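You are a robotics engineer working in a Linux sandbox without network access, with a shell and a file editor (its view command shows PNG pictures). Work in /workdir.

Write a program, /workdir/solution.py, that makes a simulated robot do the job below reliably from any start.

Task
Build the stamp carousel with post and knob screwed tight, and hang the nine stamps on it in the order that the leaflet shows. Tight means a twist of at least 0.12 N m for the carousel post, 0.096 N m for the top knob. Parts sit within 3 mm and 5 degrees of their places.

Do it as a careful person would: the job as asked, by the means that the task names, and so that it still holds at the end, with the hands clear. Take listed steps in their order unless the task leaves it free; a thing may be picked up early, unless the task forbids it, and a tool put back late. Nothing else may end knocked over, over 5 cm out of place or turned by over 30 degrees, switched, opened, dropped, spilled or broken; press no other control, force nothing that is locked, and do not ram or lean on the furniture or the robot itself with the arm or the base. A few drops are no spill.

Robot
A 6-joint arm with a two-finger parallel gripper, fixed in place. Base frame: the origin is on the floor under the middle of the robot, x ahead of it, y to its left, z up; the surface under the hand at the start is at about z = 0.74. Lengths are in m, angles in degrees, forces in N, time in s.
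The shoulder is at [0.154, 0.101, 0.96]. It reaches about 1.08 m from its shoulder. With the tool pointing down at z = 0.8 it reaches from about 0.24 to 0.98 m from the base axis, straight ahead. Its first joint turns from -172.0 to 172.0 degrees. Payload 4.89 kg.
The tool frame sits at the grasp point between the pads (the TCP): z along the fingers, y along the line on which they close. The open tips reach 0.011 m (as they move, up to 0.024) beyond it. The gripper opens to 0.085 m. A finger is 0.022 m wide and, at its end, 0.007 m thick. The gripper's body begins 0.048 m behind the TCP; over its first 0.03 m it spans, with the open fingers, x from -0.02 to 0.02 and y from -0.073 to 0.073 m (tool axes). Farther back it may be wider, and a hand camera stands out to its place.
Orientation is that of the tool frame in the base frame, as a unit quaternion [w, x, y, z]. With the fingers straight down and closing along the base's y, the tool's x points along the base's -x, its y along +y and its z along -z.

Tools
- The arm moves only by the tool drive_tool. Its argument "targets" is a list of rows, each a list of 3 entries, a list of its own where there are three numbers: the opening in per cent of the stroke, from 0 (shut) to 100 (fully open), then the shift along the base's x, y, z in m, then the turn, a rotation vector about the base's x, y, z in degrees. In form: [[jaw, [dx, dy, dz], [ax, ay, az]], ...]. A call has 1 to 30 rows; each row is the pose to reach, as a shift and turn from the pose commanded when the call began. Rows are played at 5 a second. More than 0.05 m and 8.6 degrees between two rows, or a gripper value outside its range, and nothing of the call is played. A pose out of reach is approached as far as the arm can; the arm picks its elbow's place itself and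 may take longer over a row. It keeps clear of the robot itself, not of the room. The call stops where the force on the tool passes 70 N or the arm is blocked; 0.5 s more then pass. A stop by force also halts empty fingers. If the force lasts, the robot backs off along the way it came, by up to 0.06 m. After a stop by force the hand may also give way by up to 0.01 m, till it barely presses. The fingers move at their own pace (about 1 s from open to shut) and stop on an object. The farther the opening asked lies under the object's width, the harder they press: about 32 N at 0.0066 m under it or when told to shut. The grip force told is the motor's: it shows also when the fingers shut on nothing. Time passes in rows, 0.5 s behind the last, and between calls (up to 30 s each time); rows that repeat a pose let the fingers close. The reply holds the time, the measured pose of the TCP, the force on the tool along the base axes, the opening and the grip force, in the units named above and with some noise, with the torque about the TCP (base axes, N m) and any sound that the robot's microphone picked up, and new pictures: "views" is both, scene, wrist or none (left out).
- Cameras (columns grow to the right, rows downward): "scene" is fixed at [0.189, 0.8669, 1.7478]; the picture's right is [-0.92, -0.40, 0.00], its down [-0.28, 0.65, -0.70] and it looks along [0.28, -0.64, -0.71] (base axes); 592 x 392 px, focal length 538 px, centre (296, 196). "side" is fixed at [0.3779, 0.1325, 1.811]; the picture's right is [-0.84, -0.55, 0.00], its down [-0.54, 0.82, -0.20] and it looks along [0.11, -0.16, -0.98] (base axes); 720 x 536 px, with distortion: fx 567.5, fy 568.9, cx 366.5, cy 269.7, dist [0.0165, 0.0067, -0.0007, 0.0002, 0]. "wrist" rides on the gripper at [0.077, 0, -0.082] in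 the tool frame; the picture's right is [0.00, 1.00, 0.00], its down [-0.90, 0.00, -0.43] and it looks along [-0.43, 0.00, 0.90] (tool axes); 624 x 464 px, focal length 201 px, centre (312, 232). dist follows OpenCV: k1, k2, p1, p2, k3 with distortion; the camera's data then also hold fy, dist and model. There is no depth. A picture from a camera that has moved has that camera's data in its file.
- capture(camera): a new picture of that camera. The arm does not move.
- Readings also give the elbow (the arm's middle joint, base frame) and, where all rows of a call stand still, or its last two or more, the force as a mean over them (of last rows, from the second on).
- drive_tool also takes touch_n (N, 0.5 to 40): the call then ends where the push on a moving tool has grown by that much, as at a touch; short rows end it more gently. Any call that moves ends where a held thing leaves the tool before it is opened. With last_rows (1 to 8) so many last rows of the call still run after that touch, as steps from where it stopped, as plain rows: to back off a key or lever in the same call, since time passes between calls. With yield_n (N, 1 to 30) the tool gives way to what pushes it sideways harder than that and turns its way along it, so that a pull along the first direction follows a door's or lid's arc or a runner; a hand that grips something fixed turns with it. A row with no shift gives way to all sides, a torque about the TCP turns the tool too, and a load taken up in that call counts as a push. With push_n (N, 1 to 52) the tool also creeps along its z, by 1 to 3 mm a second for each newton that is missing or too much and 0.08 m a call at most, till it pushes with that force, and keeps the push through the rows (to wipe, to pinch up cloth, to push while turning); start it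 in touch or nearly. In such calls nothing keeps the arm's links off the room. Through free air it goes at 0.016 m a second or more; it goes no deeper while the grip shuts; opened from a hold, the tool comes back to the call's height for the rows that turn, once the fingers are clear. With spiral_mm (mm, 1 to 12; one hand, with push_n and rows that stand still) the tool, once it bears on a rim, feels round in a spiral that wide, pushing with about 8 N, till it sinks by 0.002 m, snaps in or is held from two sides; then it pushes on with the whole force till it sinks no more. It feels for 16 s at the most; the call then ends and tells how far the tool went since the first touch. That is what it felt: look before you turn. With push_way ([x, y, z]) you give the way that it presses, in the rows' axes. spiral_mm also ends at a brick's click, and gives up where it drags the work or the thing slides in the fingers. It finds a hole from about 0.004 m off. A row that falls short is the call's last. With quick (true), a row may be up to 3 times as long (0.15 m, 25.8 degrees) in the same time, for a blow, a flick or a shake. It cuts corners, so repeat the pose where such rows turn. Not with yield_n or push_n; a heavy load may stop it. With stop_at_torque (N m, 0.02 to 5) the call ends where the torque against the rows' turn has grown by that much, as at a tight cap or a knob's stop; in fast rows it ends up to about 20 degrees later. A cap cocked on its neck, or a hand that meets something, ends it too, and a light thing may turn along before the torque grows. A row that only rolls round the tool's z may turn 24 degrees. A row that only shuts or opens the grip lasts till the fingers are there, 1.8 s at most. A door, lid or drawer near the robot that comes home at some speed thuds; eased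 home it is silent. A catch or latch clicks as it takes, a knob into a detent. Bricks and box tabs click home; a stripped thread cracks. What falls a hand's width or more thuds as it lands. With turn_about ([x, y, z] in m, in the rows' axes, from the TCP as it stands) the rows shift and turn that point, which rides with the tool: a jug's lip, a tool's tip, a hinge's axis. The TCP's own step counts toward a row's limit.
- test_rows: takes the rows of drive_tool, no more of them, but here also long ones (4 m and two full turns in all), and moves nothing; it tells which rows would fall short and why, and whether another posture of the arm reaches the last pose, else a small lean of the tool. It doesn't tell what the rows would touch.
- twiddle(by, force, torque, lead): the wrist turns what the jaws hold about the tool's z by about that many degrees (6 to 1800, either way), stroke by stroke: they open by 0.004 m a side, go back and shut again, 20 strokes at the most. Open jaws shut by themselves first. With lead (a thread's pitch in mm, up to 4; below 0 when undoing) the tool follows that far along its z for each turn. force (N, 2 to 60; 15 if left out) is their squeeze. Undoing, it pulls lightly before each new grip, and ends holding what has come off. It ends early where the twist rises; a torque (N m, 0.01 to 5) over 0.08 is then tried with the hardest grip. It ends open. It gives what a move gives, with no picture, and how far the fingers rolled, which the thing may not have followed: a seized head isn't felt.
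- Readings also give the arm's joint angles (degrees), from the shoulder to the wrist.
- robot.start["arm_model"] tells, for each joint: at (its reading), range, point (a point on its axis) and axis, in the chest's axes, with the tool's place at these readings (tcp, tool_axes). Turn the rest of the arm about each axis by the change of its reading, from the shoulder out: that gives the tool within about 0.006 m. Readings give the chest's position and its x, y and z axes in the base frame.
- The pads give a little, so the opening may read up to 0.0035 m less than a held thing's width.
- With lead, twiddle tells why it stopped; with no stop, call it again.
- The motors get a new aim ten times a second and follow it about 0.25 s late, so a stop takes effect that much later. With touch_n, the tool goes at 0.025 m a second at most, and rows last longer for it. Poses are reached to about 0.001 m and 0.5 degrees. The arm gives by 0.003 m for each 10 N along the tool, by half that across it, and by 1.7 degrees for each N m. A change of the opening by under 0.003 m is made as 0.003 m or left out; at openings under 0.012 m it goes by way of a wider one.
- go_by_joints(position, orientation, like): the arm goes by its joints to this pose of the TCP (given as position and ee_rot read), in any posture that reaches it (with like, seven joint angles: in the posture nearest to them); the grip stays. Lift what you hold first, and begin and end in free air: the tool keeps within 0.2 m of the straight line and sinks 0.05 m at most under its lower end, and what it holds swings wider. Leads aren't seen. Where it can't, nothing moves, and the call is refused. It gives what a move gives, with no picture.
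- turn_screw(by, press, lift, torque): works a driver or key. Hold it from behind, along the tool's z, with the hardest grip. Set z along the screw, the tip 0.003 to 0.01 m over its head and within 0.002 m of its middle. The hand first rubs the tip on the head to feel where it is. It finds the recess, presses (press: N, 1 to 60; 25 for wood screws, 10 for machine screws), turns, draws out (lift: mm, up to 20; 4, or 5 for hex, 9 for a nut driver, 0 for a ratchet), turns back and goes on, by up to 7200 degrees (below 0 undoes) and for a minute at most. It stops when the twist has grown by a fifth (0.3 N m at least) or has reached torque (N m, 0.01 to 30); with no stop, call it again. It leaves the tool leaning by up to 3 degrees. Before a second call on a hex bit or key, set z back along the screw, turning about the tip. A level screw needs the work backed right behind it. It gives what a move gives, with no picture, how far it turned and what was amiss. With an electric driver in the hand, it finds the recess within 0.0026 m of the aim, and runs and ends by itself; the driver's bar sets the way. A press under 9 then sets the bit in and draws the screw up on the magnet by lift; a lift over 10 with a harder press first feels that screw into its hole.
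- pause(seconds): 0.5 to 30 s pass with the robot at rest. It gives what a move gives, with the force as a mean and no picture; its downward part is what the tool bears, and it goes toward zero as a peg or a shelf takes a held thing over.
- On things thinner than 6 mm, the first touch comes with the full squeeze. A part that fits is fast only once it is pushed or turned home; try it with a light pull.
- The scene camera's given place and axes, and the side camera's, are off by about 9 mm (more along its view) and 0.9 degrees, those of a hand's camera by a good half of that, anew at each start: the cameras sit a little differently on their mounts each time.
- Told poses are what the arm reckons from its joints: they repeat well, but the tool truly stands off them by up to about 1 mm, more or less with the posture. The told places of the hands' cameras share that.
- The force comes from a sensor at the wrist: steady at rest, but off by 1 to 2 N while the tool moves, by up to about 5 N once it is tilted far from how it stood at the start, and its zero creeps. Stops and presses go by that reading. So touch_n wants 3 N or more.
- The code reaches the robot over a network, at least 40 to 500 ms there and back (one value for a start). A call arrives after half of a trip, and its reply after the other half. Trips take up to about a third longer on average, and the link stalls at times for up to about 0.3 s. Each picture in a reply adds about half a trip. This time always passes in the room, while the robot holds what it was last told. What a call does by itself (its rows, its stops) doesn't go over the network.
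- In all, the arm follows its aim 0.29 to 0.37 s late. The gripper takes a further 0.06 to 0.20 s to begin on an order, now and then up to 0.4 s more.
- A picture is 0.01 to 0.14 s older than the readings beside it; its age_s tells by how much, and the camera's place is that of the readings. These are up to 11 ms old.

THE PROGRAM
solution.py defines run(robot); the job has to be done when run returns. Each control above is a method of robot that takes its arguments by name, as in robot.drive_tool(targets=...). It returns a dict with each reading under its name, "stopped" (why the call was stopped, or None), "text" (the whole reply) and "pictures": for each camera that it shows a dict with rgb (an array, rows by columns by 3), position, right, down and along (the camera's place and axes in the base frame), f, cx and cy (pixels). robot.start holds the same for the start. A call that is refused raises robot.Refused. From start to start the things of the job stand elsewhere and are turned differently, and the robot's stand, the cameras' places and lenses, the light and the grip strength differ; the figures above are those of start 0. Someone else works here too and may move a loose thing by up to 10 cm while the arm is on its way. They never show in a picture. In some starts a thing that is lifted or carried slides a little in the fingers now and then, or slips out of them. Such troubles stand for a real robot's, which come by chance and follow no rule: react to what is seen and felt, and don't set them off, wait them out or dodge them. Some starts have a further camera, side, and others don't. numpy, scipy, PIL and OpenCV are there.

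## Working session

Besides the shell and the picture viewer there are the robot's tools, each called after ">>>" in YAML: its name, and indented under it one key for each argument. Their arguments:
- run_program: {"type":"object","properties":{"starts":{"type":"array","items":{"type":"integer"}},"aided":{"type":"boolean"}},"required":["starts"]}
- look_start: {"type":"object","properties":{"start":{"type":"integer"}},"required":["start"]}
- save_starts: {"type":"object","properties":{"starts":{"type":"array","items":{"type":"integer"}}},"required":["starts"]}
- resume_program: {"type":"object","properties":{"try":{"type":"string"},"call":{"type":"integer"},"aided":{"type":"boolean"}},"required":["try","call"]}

Start 0 reads:
t: 0.0
position: [0.5232, -0.2496, 1.0092]
ee_rot: [0.0, 0.0, 1.0, 0.0]
ft_force: [0.0, 0.0, 0.0]
wrist_torque: [0.0, 0.0, 0.0]
width: 0.085
grasp_force: 0.1
joint angles: [-43.1, 5.4, 0.0, 104.3, 109.6, 90.0, -43.1]
elbow: [0.0941, -0.0219, 1.3829]
chest position: [0.0, 0.0001, 0.9601]
chest axes: [[1.0, 0.0, 0.0], [0.0, 1.0, 0.0], [0.0, 0.0, 1.0]]
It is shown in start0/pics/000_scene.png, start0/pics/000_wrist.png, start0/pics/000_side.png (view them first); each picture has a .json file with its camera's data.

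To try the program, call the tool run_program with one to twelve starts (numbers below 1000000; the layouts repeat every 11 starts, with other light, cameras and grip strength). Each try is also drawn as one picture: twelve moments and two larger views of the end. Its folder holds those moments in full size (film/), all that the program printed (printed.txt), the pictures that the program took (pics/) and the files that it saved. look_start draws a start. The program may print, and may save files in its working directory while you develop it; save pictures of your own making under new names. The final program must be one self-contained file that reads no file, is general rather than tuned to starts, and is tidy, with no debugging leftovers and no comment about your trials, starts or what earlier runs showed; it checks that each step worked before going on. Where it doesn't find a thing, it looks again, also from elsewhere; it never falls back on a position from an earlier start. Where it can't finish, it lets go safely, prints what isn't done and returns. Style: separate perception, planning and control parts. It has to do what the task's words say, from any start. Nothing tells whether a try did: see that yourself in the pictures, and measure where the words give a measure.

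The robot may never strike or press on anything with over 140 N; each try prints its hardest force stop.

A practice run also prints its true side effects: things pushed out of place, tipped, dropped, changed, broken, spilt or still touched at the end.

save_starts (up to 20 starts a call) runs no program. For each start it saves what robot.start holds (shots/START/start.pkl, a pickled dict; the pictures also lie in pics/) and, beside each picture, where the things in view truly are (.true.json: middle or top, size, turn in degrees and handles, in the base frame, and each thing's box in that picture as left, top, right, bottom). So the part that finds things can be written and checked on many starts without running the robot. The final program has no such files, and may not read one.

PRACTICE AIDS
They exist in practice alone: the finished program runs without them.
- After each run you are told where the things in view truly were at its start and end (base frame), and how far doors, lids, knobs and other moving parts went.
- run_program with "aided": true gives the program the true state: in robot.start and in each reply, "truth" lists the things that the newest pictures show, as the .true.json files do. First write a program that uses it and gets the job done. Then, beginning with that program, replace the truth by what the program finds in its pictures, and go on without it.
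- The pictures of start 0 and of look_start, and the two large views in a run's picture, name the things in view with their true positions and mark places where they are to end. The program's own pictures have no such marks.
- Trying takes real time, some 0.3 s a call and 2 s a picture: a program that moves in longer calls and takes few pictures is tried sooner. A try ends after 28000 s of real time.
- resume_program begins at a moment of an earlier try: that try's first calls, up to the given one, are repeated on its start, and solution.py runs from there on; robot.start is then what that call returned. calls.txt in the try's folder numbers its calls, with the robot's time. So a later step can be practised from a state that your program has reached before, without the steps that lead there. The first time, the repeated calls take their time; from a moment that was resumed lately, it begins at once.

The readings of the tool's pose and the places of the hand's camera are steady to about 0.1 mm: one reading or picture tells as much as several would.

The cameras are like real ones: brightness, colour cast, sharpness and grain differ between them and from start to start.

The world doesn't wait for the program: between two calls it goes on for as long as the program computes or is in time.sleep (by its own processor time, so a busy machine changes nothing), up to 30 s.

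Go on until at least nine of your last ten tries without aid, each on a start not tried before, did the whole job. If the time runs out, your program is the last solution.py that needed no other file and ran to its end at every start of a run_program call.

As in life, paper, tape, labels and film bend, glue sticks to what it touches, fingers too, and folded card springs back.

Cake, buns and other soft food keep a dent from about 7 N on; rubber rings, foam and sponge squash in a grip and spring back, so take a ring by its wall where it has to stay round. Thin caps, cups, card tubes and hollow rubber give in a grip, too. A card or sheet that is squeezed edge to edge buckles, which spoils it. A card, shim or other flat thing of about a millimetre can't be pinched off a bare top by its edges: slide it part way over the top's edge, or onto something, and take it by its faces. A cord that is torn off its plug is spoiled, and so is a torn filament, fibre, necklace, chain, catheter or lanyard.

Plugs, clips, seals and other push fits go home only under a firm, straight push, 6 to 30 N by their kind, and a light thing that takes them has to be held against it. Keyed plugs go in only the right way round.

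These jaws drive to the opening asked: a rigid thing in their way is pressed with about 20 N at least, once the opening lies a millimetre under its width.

```bash
cd /workdir; ls -laR . | head -50; cat start0/pics/*.json; nproc; free -g; python3 -c "import cv2, scipy, numpy; print(cv2.__version__, scipy.__version__, numpy.__version__)"; pip list 2>/dev/null
```

```text
.:
total 16
drwxr-xr-x  4 agent agent 4096 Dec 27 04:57 .
drwxr-xr-x 22 root  root  4096 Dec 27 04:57 ..
drwxr-xr-x  2 agent agent 4096 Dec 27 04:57 pics
drwxr-xr-x  3 agent agent 4096 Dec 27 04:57 start0

./pics:
total 8
drwxr-xr-x 2 agent agent 4096 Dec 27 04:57 .
drwxr-xr-x 4 agent agent 4096 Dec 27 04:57 ..

./start0:
total 12
drwxr-xr-x 3 agent agent 4096 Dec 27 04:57 .
drwxr-xr-x 4 agent agent 4096 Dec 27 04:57 ..
drwxr-xr-x 2 agent agent 4096 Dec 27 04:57 pics

./start0/pics:
total 1296
drwxr-xr-x 2 agent agent   4096 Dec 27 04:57 .
drwxr-xr-x 3 agent agent   4096 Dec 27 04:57 ..
-rw-r--r-- 1 agent agent    197 Jan  1  1970 000_scene.json
-rw-r--r-- 1 agent agent 330548 Jan  1  1970 000_scene.png
-rw-r--r-- 1 agent agent    275 Jan  1  1970 000_side.json
-rw-r--r-- 1 agent agent 541940 Jan  1  1970 000_side.png
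-rw-r--r-- 1 agent agent    196 Jan  1  1970 000_wrist.json
-rw-r--r-- 1 agent agent 428417 Jan  1  1970 000_wrist.png
{"position": [0.189, 0.8669, 1.7478], "right": [-0.9171, -0.3987, 0.0], "down": [-0.2837, 0.6525, -0.7027], "along": [0.2801, -0.6444, -0.7115], "f": 538.5, "cx": 296.0, "cy": 196.0, "age_s": 0.08}{"position": [0.3779, 0.1325, 1.811], "right": [-0.8365, -0.548, 0.0], "down": [-0.5373, 0.8201, -0.1967], "along": [0.1078, -0.1646, -0.9805], "f": 567.5, "cx": 366.5, "cy": 269.7, "fy": 568.9, "dist": [0.0165, 0.0067, -0.0007, 0.0002, 0], "model": "radial", "age_s": 0.055}{"position": [0.4457, -0.2504, 1.0902], "right": [-0.0001, 1.0, 0.0002], "down": [0.9028, 0.0001, 0.4302], "along": [0.4302, 0.0002, -0.9028], "f": 200.8, "cx": 312.0, "cy": 232.0, "age_s": 0.048}2
               total        used        free      shared  buff/cache   available
Mem:               3           0           3           0           0           3
Swap:              0           0           0
4.12.0 1.16.1 2.3.5
```

View /workdir/start0/pics/000_scene.png

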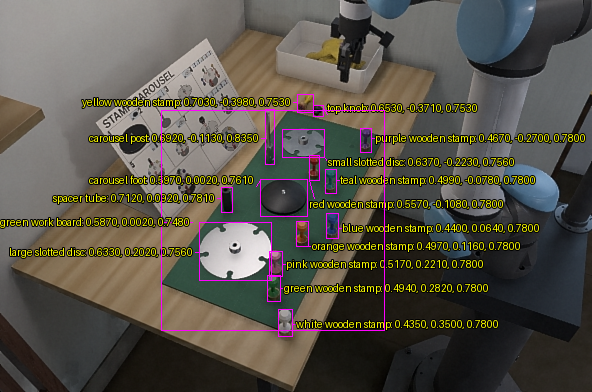

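View /workdir/start0/pics/000_wrist.png

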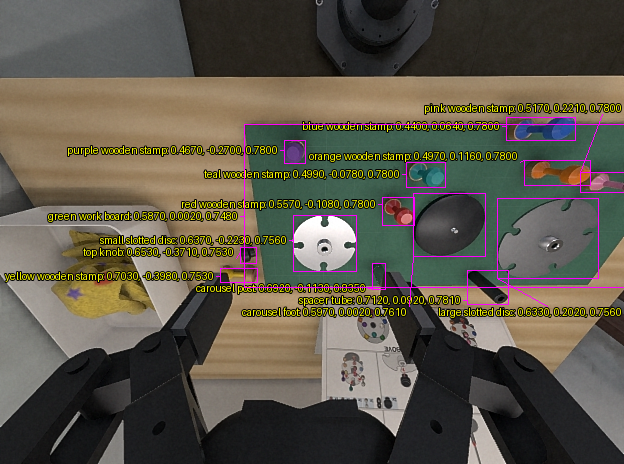

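View /workdir/start0/pics/000_side.png

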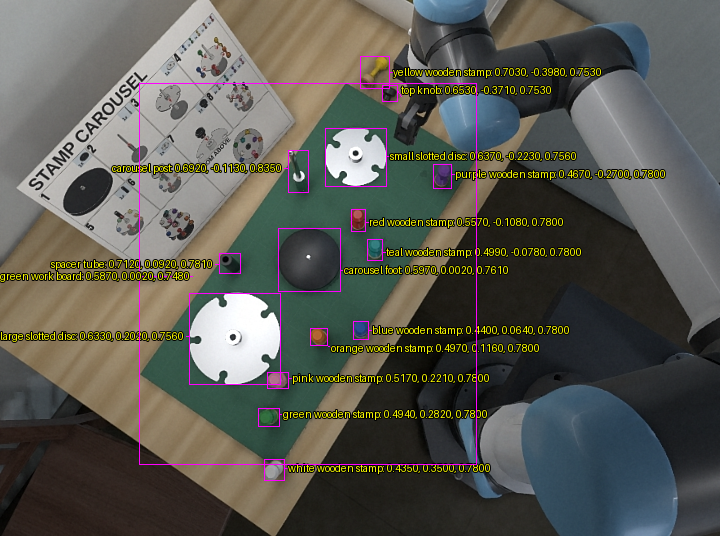

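>>> save_starts:
  starts: [0,1,2,3,4,5,6,7,8,9,10,11,12,13,14,15,16,17,18,19]

```text
shots/0: start.pkl, pics/000_scene.true.json, pics/000_wrist.true.json, pics/000_side.true.json
shots/1: start.pkl, pics/000_scene.true.json, pics/000_wrist.true.json, pics/000_side.true.json
shots/2: start.pkl, pics/000_scene.true.json, pics/000_wrist.true.json, pics/000_side.true.json
shots/3: start.pkl, pics/000_scene.true.json, pics/000_wrist.true.json, pics/000_side.true.json
shots/4: start.pkl, pics/000_scene.true.json, pics/000_wrist.true.json, pics/000_side.true.json
shots/5: start.pkl, pics/000_scene.true.json, pics/000_wrist.true.json, pics/000_side.true.json
shots/6: start.pkl, pics/000_scene.true.json, pics/000_wrist.true.json, pics/000_side.true.json
shots/7: start.pkl, pics/000_scene.true.json, pics/000_wrist.true.json, pics/000_side.true.json
shots/8: start.pkl, pics/000_scene.true.json, pics/000_wrist.true.json, pics/000_side.true.json
shots/9: start.pkl, pics/000_scene.true.json, pics/000_wrist.true.json, pics/000_side.true.json
shots/10: start.pkl, pics/000_scene.true.json, pics/000_wrist.true.json, pics/000_side.true.json
shots/11: start.pkl, pics/000_scene.true.json, pics/000_wrist.true.json, pics/000_side.true.json
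shots/12: start.pkl, pics/000_scene.true.json, pics/000_wrist.true.json, pics/000_side.true.json
shots/13: start.pkl, pics/000_scene.true.json, pics/000_wrist.true.json, pics/000_side.true.json
shots/14: start.pkl, pics/000_scene.true.json, pics/000_wrist.true.json, pics/000_side.true.json
shots/15: start.pkl, pics/000_scene.true.json, pics/000_wrist.true.json, pics/000_side.true.json
shots/16: start.pkl, pics/000_scene.true.json, pics/000_wrist.true.json, pics/000_side.true.json
shots/17: start.pkl, pics/000_scene.true.json, pics/000_wrist.true.json, pics/000_side.true.json
shots/18: start.pkl, pics/000_scene.true.json, pics/000_wrist.true.json, pics/000_side.true.json
shots/19: start.pkl, pics/000_scene.true.json, pics/000_wrist.true.json, pics/000_side.true.json
```

>>> look_start:
  start: 1

```text
t: 0.0
position: [0.2526, -0.3705, 1.0457]
ee_rot: [0.0, 0.0, 1.0, 0.0]
ft_force: [0.0, 0.0, 0.0]
wrist_torque: [0.0, 0.0, 0.0]
width: 0.0851
grasp_force: 0.2
joint angles: [-81.2, -11.7, 0.0, 114.7, 103.0, 90.0, -81.2]
elbow: [0.0542, 0.0859, 1.376]
chest position: [0.0001, -0.0001, 0.96]
chest axes: [[1.0, 0.0, 0.0], [0.0, 1.0, 0.0], [0.0, 0.0, 1.0]]
pictures: runs/002_start1/pics/000_scene.png, runs/002_start1/pics/000_wrist.png, runs/002_start1/pics/000_side.png
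```

```bash
cd /workdir; ls shots/0 shots/0/pics; cat shots/0/pics/000_side.true.json; python3 -c "
import pickle
d=pickle.load(open('shots/0/start.pkl','rb'))
for k,v in d.items():
    if k=='pictures':
        for c,p in v.items(): print(c,{a:(b if a!='rgb' else b.shape) for a,b in p.items()})
    else: print(k,v)
"
```

```text
shots/0:
pics
start.pkl

shots/0/pics:
000_scene.json
000_scene.png
000_scene.true.json
000_side.json
000_side.png
000_side.true.json
000_wrist.json
000_wrist.png
000_wrist.true.json
{"time_s": 0.0, "things": [{"name": "spacer tube", "centre": [0.712, 0.092, 0.781], "size": [0.024, 0.022, 0.07], "yaw": -90.0, "tilt": 0, "foot_top_z": [0.746, 0.816], "box": [219, 253, 240, 273]}, {"name": "large slotted disc", "centre": [0.633, 0.202, 0.756], "size": [0.17, 0.169, 0.02], "yaw": -90.0, "tilt": 0, "foot_top_z": [0.746, 0.766], "box": [189, 293, 280, 384]}, {"name": "red wooden stamp", "centre": [0.557, -0.108, 0.78], "size": [0.028, 0.028, 0.069], "yaw": 58.0, "tilt": 0, "foot_top_z": [0.746, 0.815], "box": [351, 209, 365, 231]}, {"name": "orange wooden stamp", "centre": [0.497, 0.116, 0.78], "size": [0.028, 0.028, 0.069], "yaw": 59.0, "tilt": 0, "foot_top_z": [0.746, 0.815], "box": [310, 328, 327, 345]}, {"name": "yellow wooden stamp", "centre": [0.703, -0.398, 0.753], "size": [0.028, 0.028, 0.069], "yaw": 177.0, "tilt": 92, "foot_top_z": [0.735, 0.772], "box": [360, 56, 389, 88]}, {"name": "green wooden stamp", "centre": [0.494, 0.282, 0.78], "size": [0.028, 0.028, 0.069], "yaw": -44.0, "tilt": 0, "foot_top_z": [0.746, 0.815], "box": [258, 408, 279, 426]}, {"name": "blue wooden stamp", "centre": [0.44, 0.064, 0.78], "size": [0.028, 0.028, 0.069], "yaw": -35.0, "tilt": 0, "foot_top_z": [0.746, 0.815], "box": [353, 321, 368, 339]}, {"name": "small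 slotted disc", "centre": [0.637, -0.223, 0.756], "size": [0.12, 0.12, 0.02], "yaw": -90.0, "tilt": 0, "foot_top_z": [0.746, 0.766], "box": [325, 128, 386, 186]}, {"name": "pink wooden stamp", "centre": [0.517, 0.221, 0.78], "size": [0.028, 0.028, 0.069], "yaw": 25.0, "tilt": 0, "foot_top_z": [0.746, 0.815], "box": [267, 372, 288, 388]}, {"name": "purple wooden stamp", "centre": [0.467, -0.27, 0.78], "size": [0.028, 0.028, 0.069], "yaw": -5.0, "tilt": 0, "foot_top_z": [0.746, 0.815], "box": [433, 164, 451, 188]}, {"name": "teal wooden stamp", "centre": [0.499, -0.078, 0.78], "size": [0.028, 0.028, 0.069], "yaw": -98.0, "tilt": 0, "foot_top_z": [0.746, 0.815], "box": [367, 239, 382, 260]}, {"name": "white wooden stamp", "centre": [0.435, 0.35, 0.78], "size": [0.028, 0.028, 0.069], "yaw": -32.0, "tilt": 0, "foot_top_z": [0.746, 0.815], "box": [264, 459, 284, 480]}, {"name": "carousel post", "centre": [0.692, -0.113, 0.835], "size": [0.023, 0.022, 0.178], "yaw": -90.0, "tilt": 0, "foot_top_z": [0.746, 0.924], "box": [288, 150, 308, 192]}, {"name": "top knob", "centre": [0.653, -0.371, 0.753], "size": [0.03, 0.03, 0.026], "yaw": -159.0, "tilt": 66, "foot_top_z": [0.729, 0.778], "box": [382, 85, 397, 101]}, {"name": "carousel foot", "centre": [0.597, 0.002, 0.761], "size": [0.12, 0.12, 0.03], "yaw": -90.0, "tilt": 0, "foot_top_z": [0.746, 0.776], "box": [278, 228, 340, 291]}, {"name": "green work board", "centre": [0.587, 0.002, 0.748], "size": [0.7, 0.31, 0.016], "yaw": -90.0, "tilt": 0, "foot_top_z": [0.74, 0.755], "box": [139, 83, 476, 464]}]}stopped None
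text t: 0.0
position: [0.5232, -0.2496, 1.0092]
ee_rot: [0.0, 0.0, 1.0, 0.0]
ft_force: [0.0, 0.0, 0.0]
wrist_torque: [0.0, 0.0, 0.0]
width: 0.085
grasp_force: 0.1
joint angles: [-43.1, 5.4, 0.0, 104.3, 109.6, 90.0, -43.1]
elbow: [0.0941, -0.0219, 1.3829]
chest position: [0.0, 0.0001, 0.9601]
chest axes: [[1.0, 0.0, 0.0], [0.0, 1.0, 0.0], [0.0, 0.0, 1.0]]
t 0.0
position [0.5232, -0.2496, 1.0092]
ee_rot [0.0, 0.0, 1.0, 0.0]
ft_force [0.0, 0.0, 0.0]
wrist_torque [0.0, 0.0, 0.0]
width 0.085
grasp_force 0.1
joint angles [-43.1, 5.4, 0.0, 104.3, 109.6, 90.0, -43.1]
elbow [0.0941, -0.0219, 1.3829]
chest position [0.0, 0.0001, 0.9601]
chest axes [[1.0, 0.0, 0.0], [0.0, 1.0, 0.0], [0.0, 0.0, 1.0]]
scene {'position': array([0.189 , 0.8669, 1.7478]), 'right': array([-0.9171, -0.3987,  0.    ]), 'down': array([-0.2837,  0.6525, -0.7027]), 'along': array([ 0.2801, -0.6444, -0.7115]), 'f': 538.5, 'cx': 296.0, 'cy': 196.0, 'age_s': 0.08, 'rgb': (392, 592, 3)}
wrist {'position': array([ 0.4457, -0.2504,  1.0902]), 'right': array([-1.e-04,  1.e+00,  2.e-04]), 'down': array([9.028e-01, 1.000e-04, 4.302e-01]), 'along': array([ 4.302e-01,  2.000e-04, -9.028e-01]), 'f': 200.8, 'cx': 312.0, 'cy': 232.0, 'age_s': 0.048, 'rgb': (464, 624, 3)}
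side {'position': array([0.3779, 0.1325, 1.811 ]), 'right': array([-0.8365, -0.548 ,  0.    ]), 'down': array([-0.5373,  0.8201, -0.1967]), 'along': array([ 0.1078, -0.1646, -0.9805]), 'f': 567.5, 'cx': 366.5, 'cy': 269.7, 'fy': 568.9, 'dist': array([ 0.0165,  0.0067, -0.0007,  0.0002,  0.    ]), 'model': 'radial', 'age_s': 0.055, 'rgb': (536, 720, 3)}
arm_model {'at': [-43.1, 5.35, 0.0, 104.3, 109.63, 89.97, -43.12], 'range': [[-170.0, 170.0], [-95.0, 112.0], [0.0, 0.0], [2.0, 164.0], [-66.0, 273.0], [-170.0, 170.0], [-175.0, 175.0]], 'point': [[0.06, 0.0, 0.0], [0.1543, 0.1008, 0.0], [0.1543, 0.1008, 0.0], [0.0937, -0.022, 0.4231], [0.3633, -0.2742, 0.2913], [0.4501, -0.1815, 0.2913], [0.5231, -0.2497, 0.1913]], 'axis': [[0.0, 0.0, 1.0], [0.6832, 0.7302, 0.0], [0.0, 0.0, 0.0], [0.6832, 0.7302, 0.0], [-0.6832, -0.7302, 0.0], [-0.7302, 0.6832, 0.0004], [0.0001, 0.0007, -1.0]], 'slides': [False, False, False, False, False, False, False], 'tcp': [0.5231, -0.2496, 0.0492], 'tool_axes': [[-1.0, -0.0004, -0.0001], [-0.0004, 1.0, 0.0007], [0.0001, 0.0007, -1.0]]}
```

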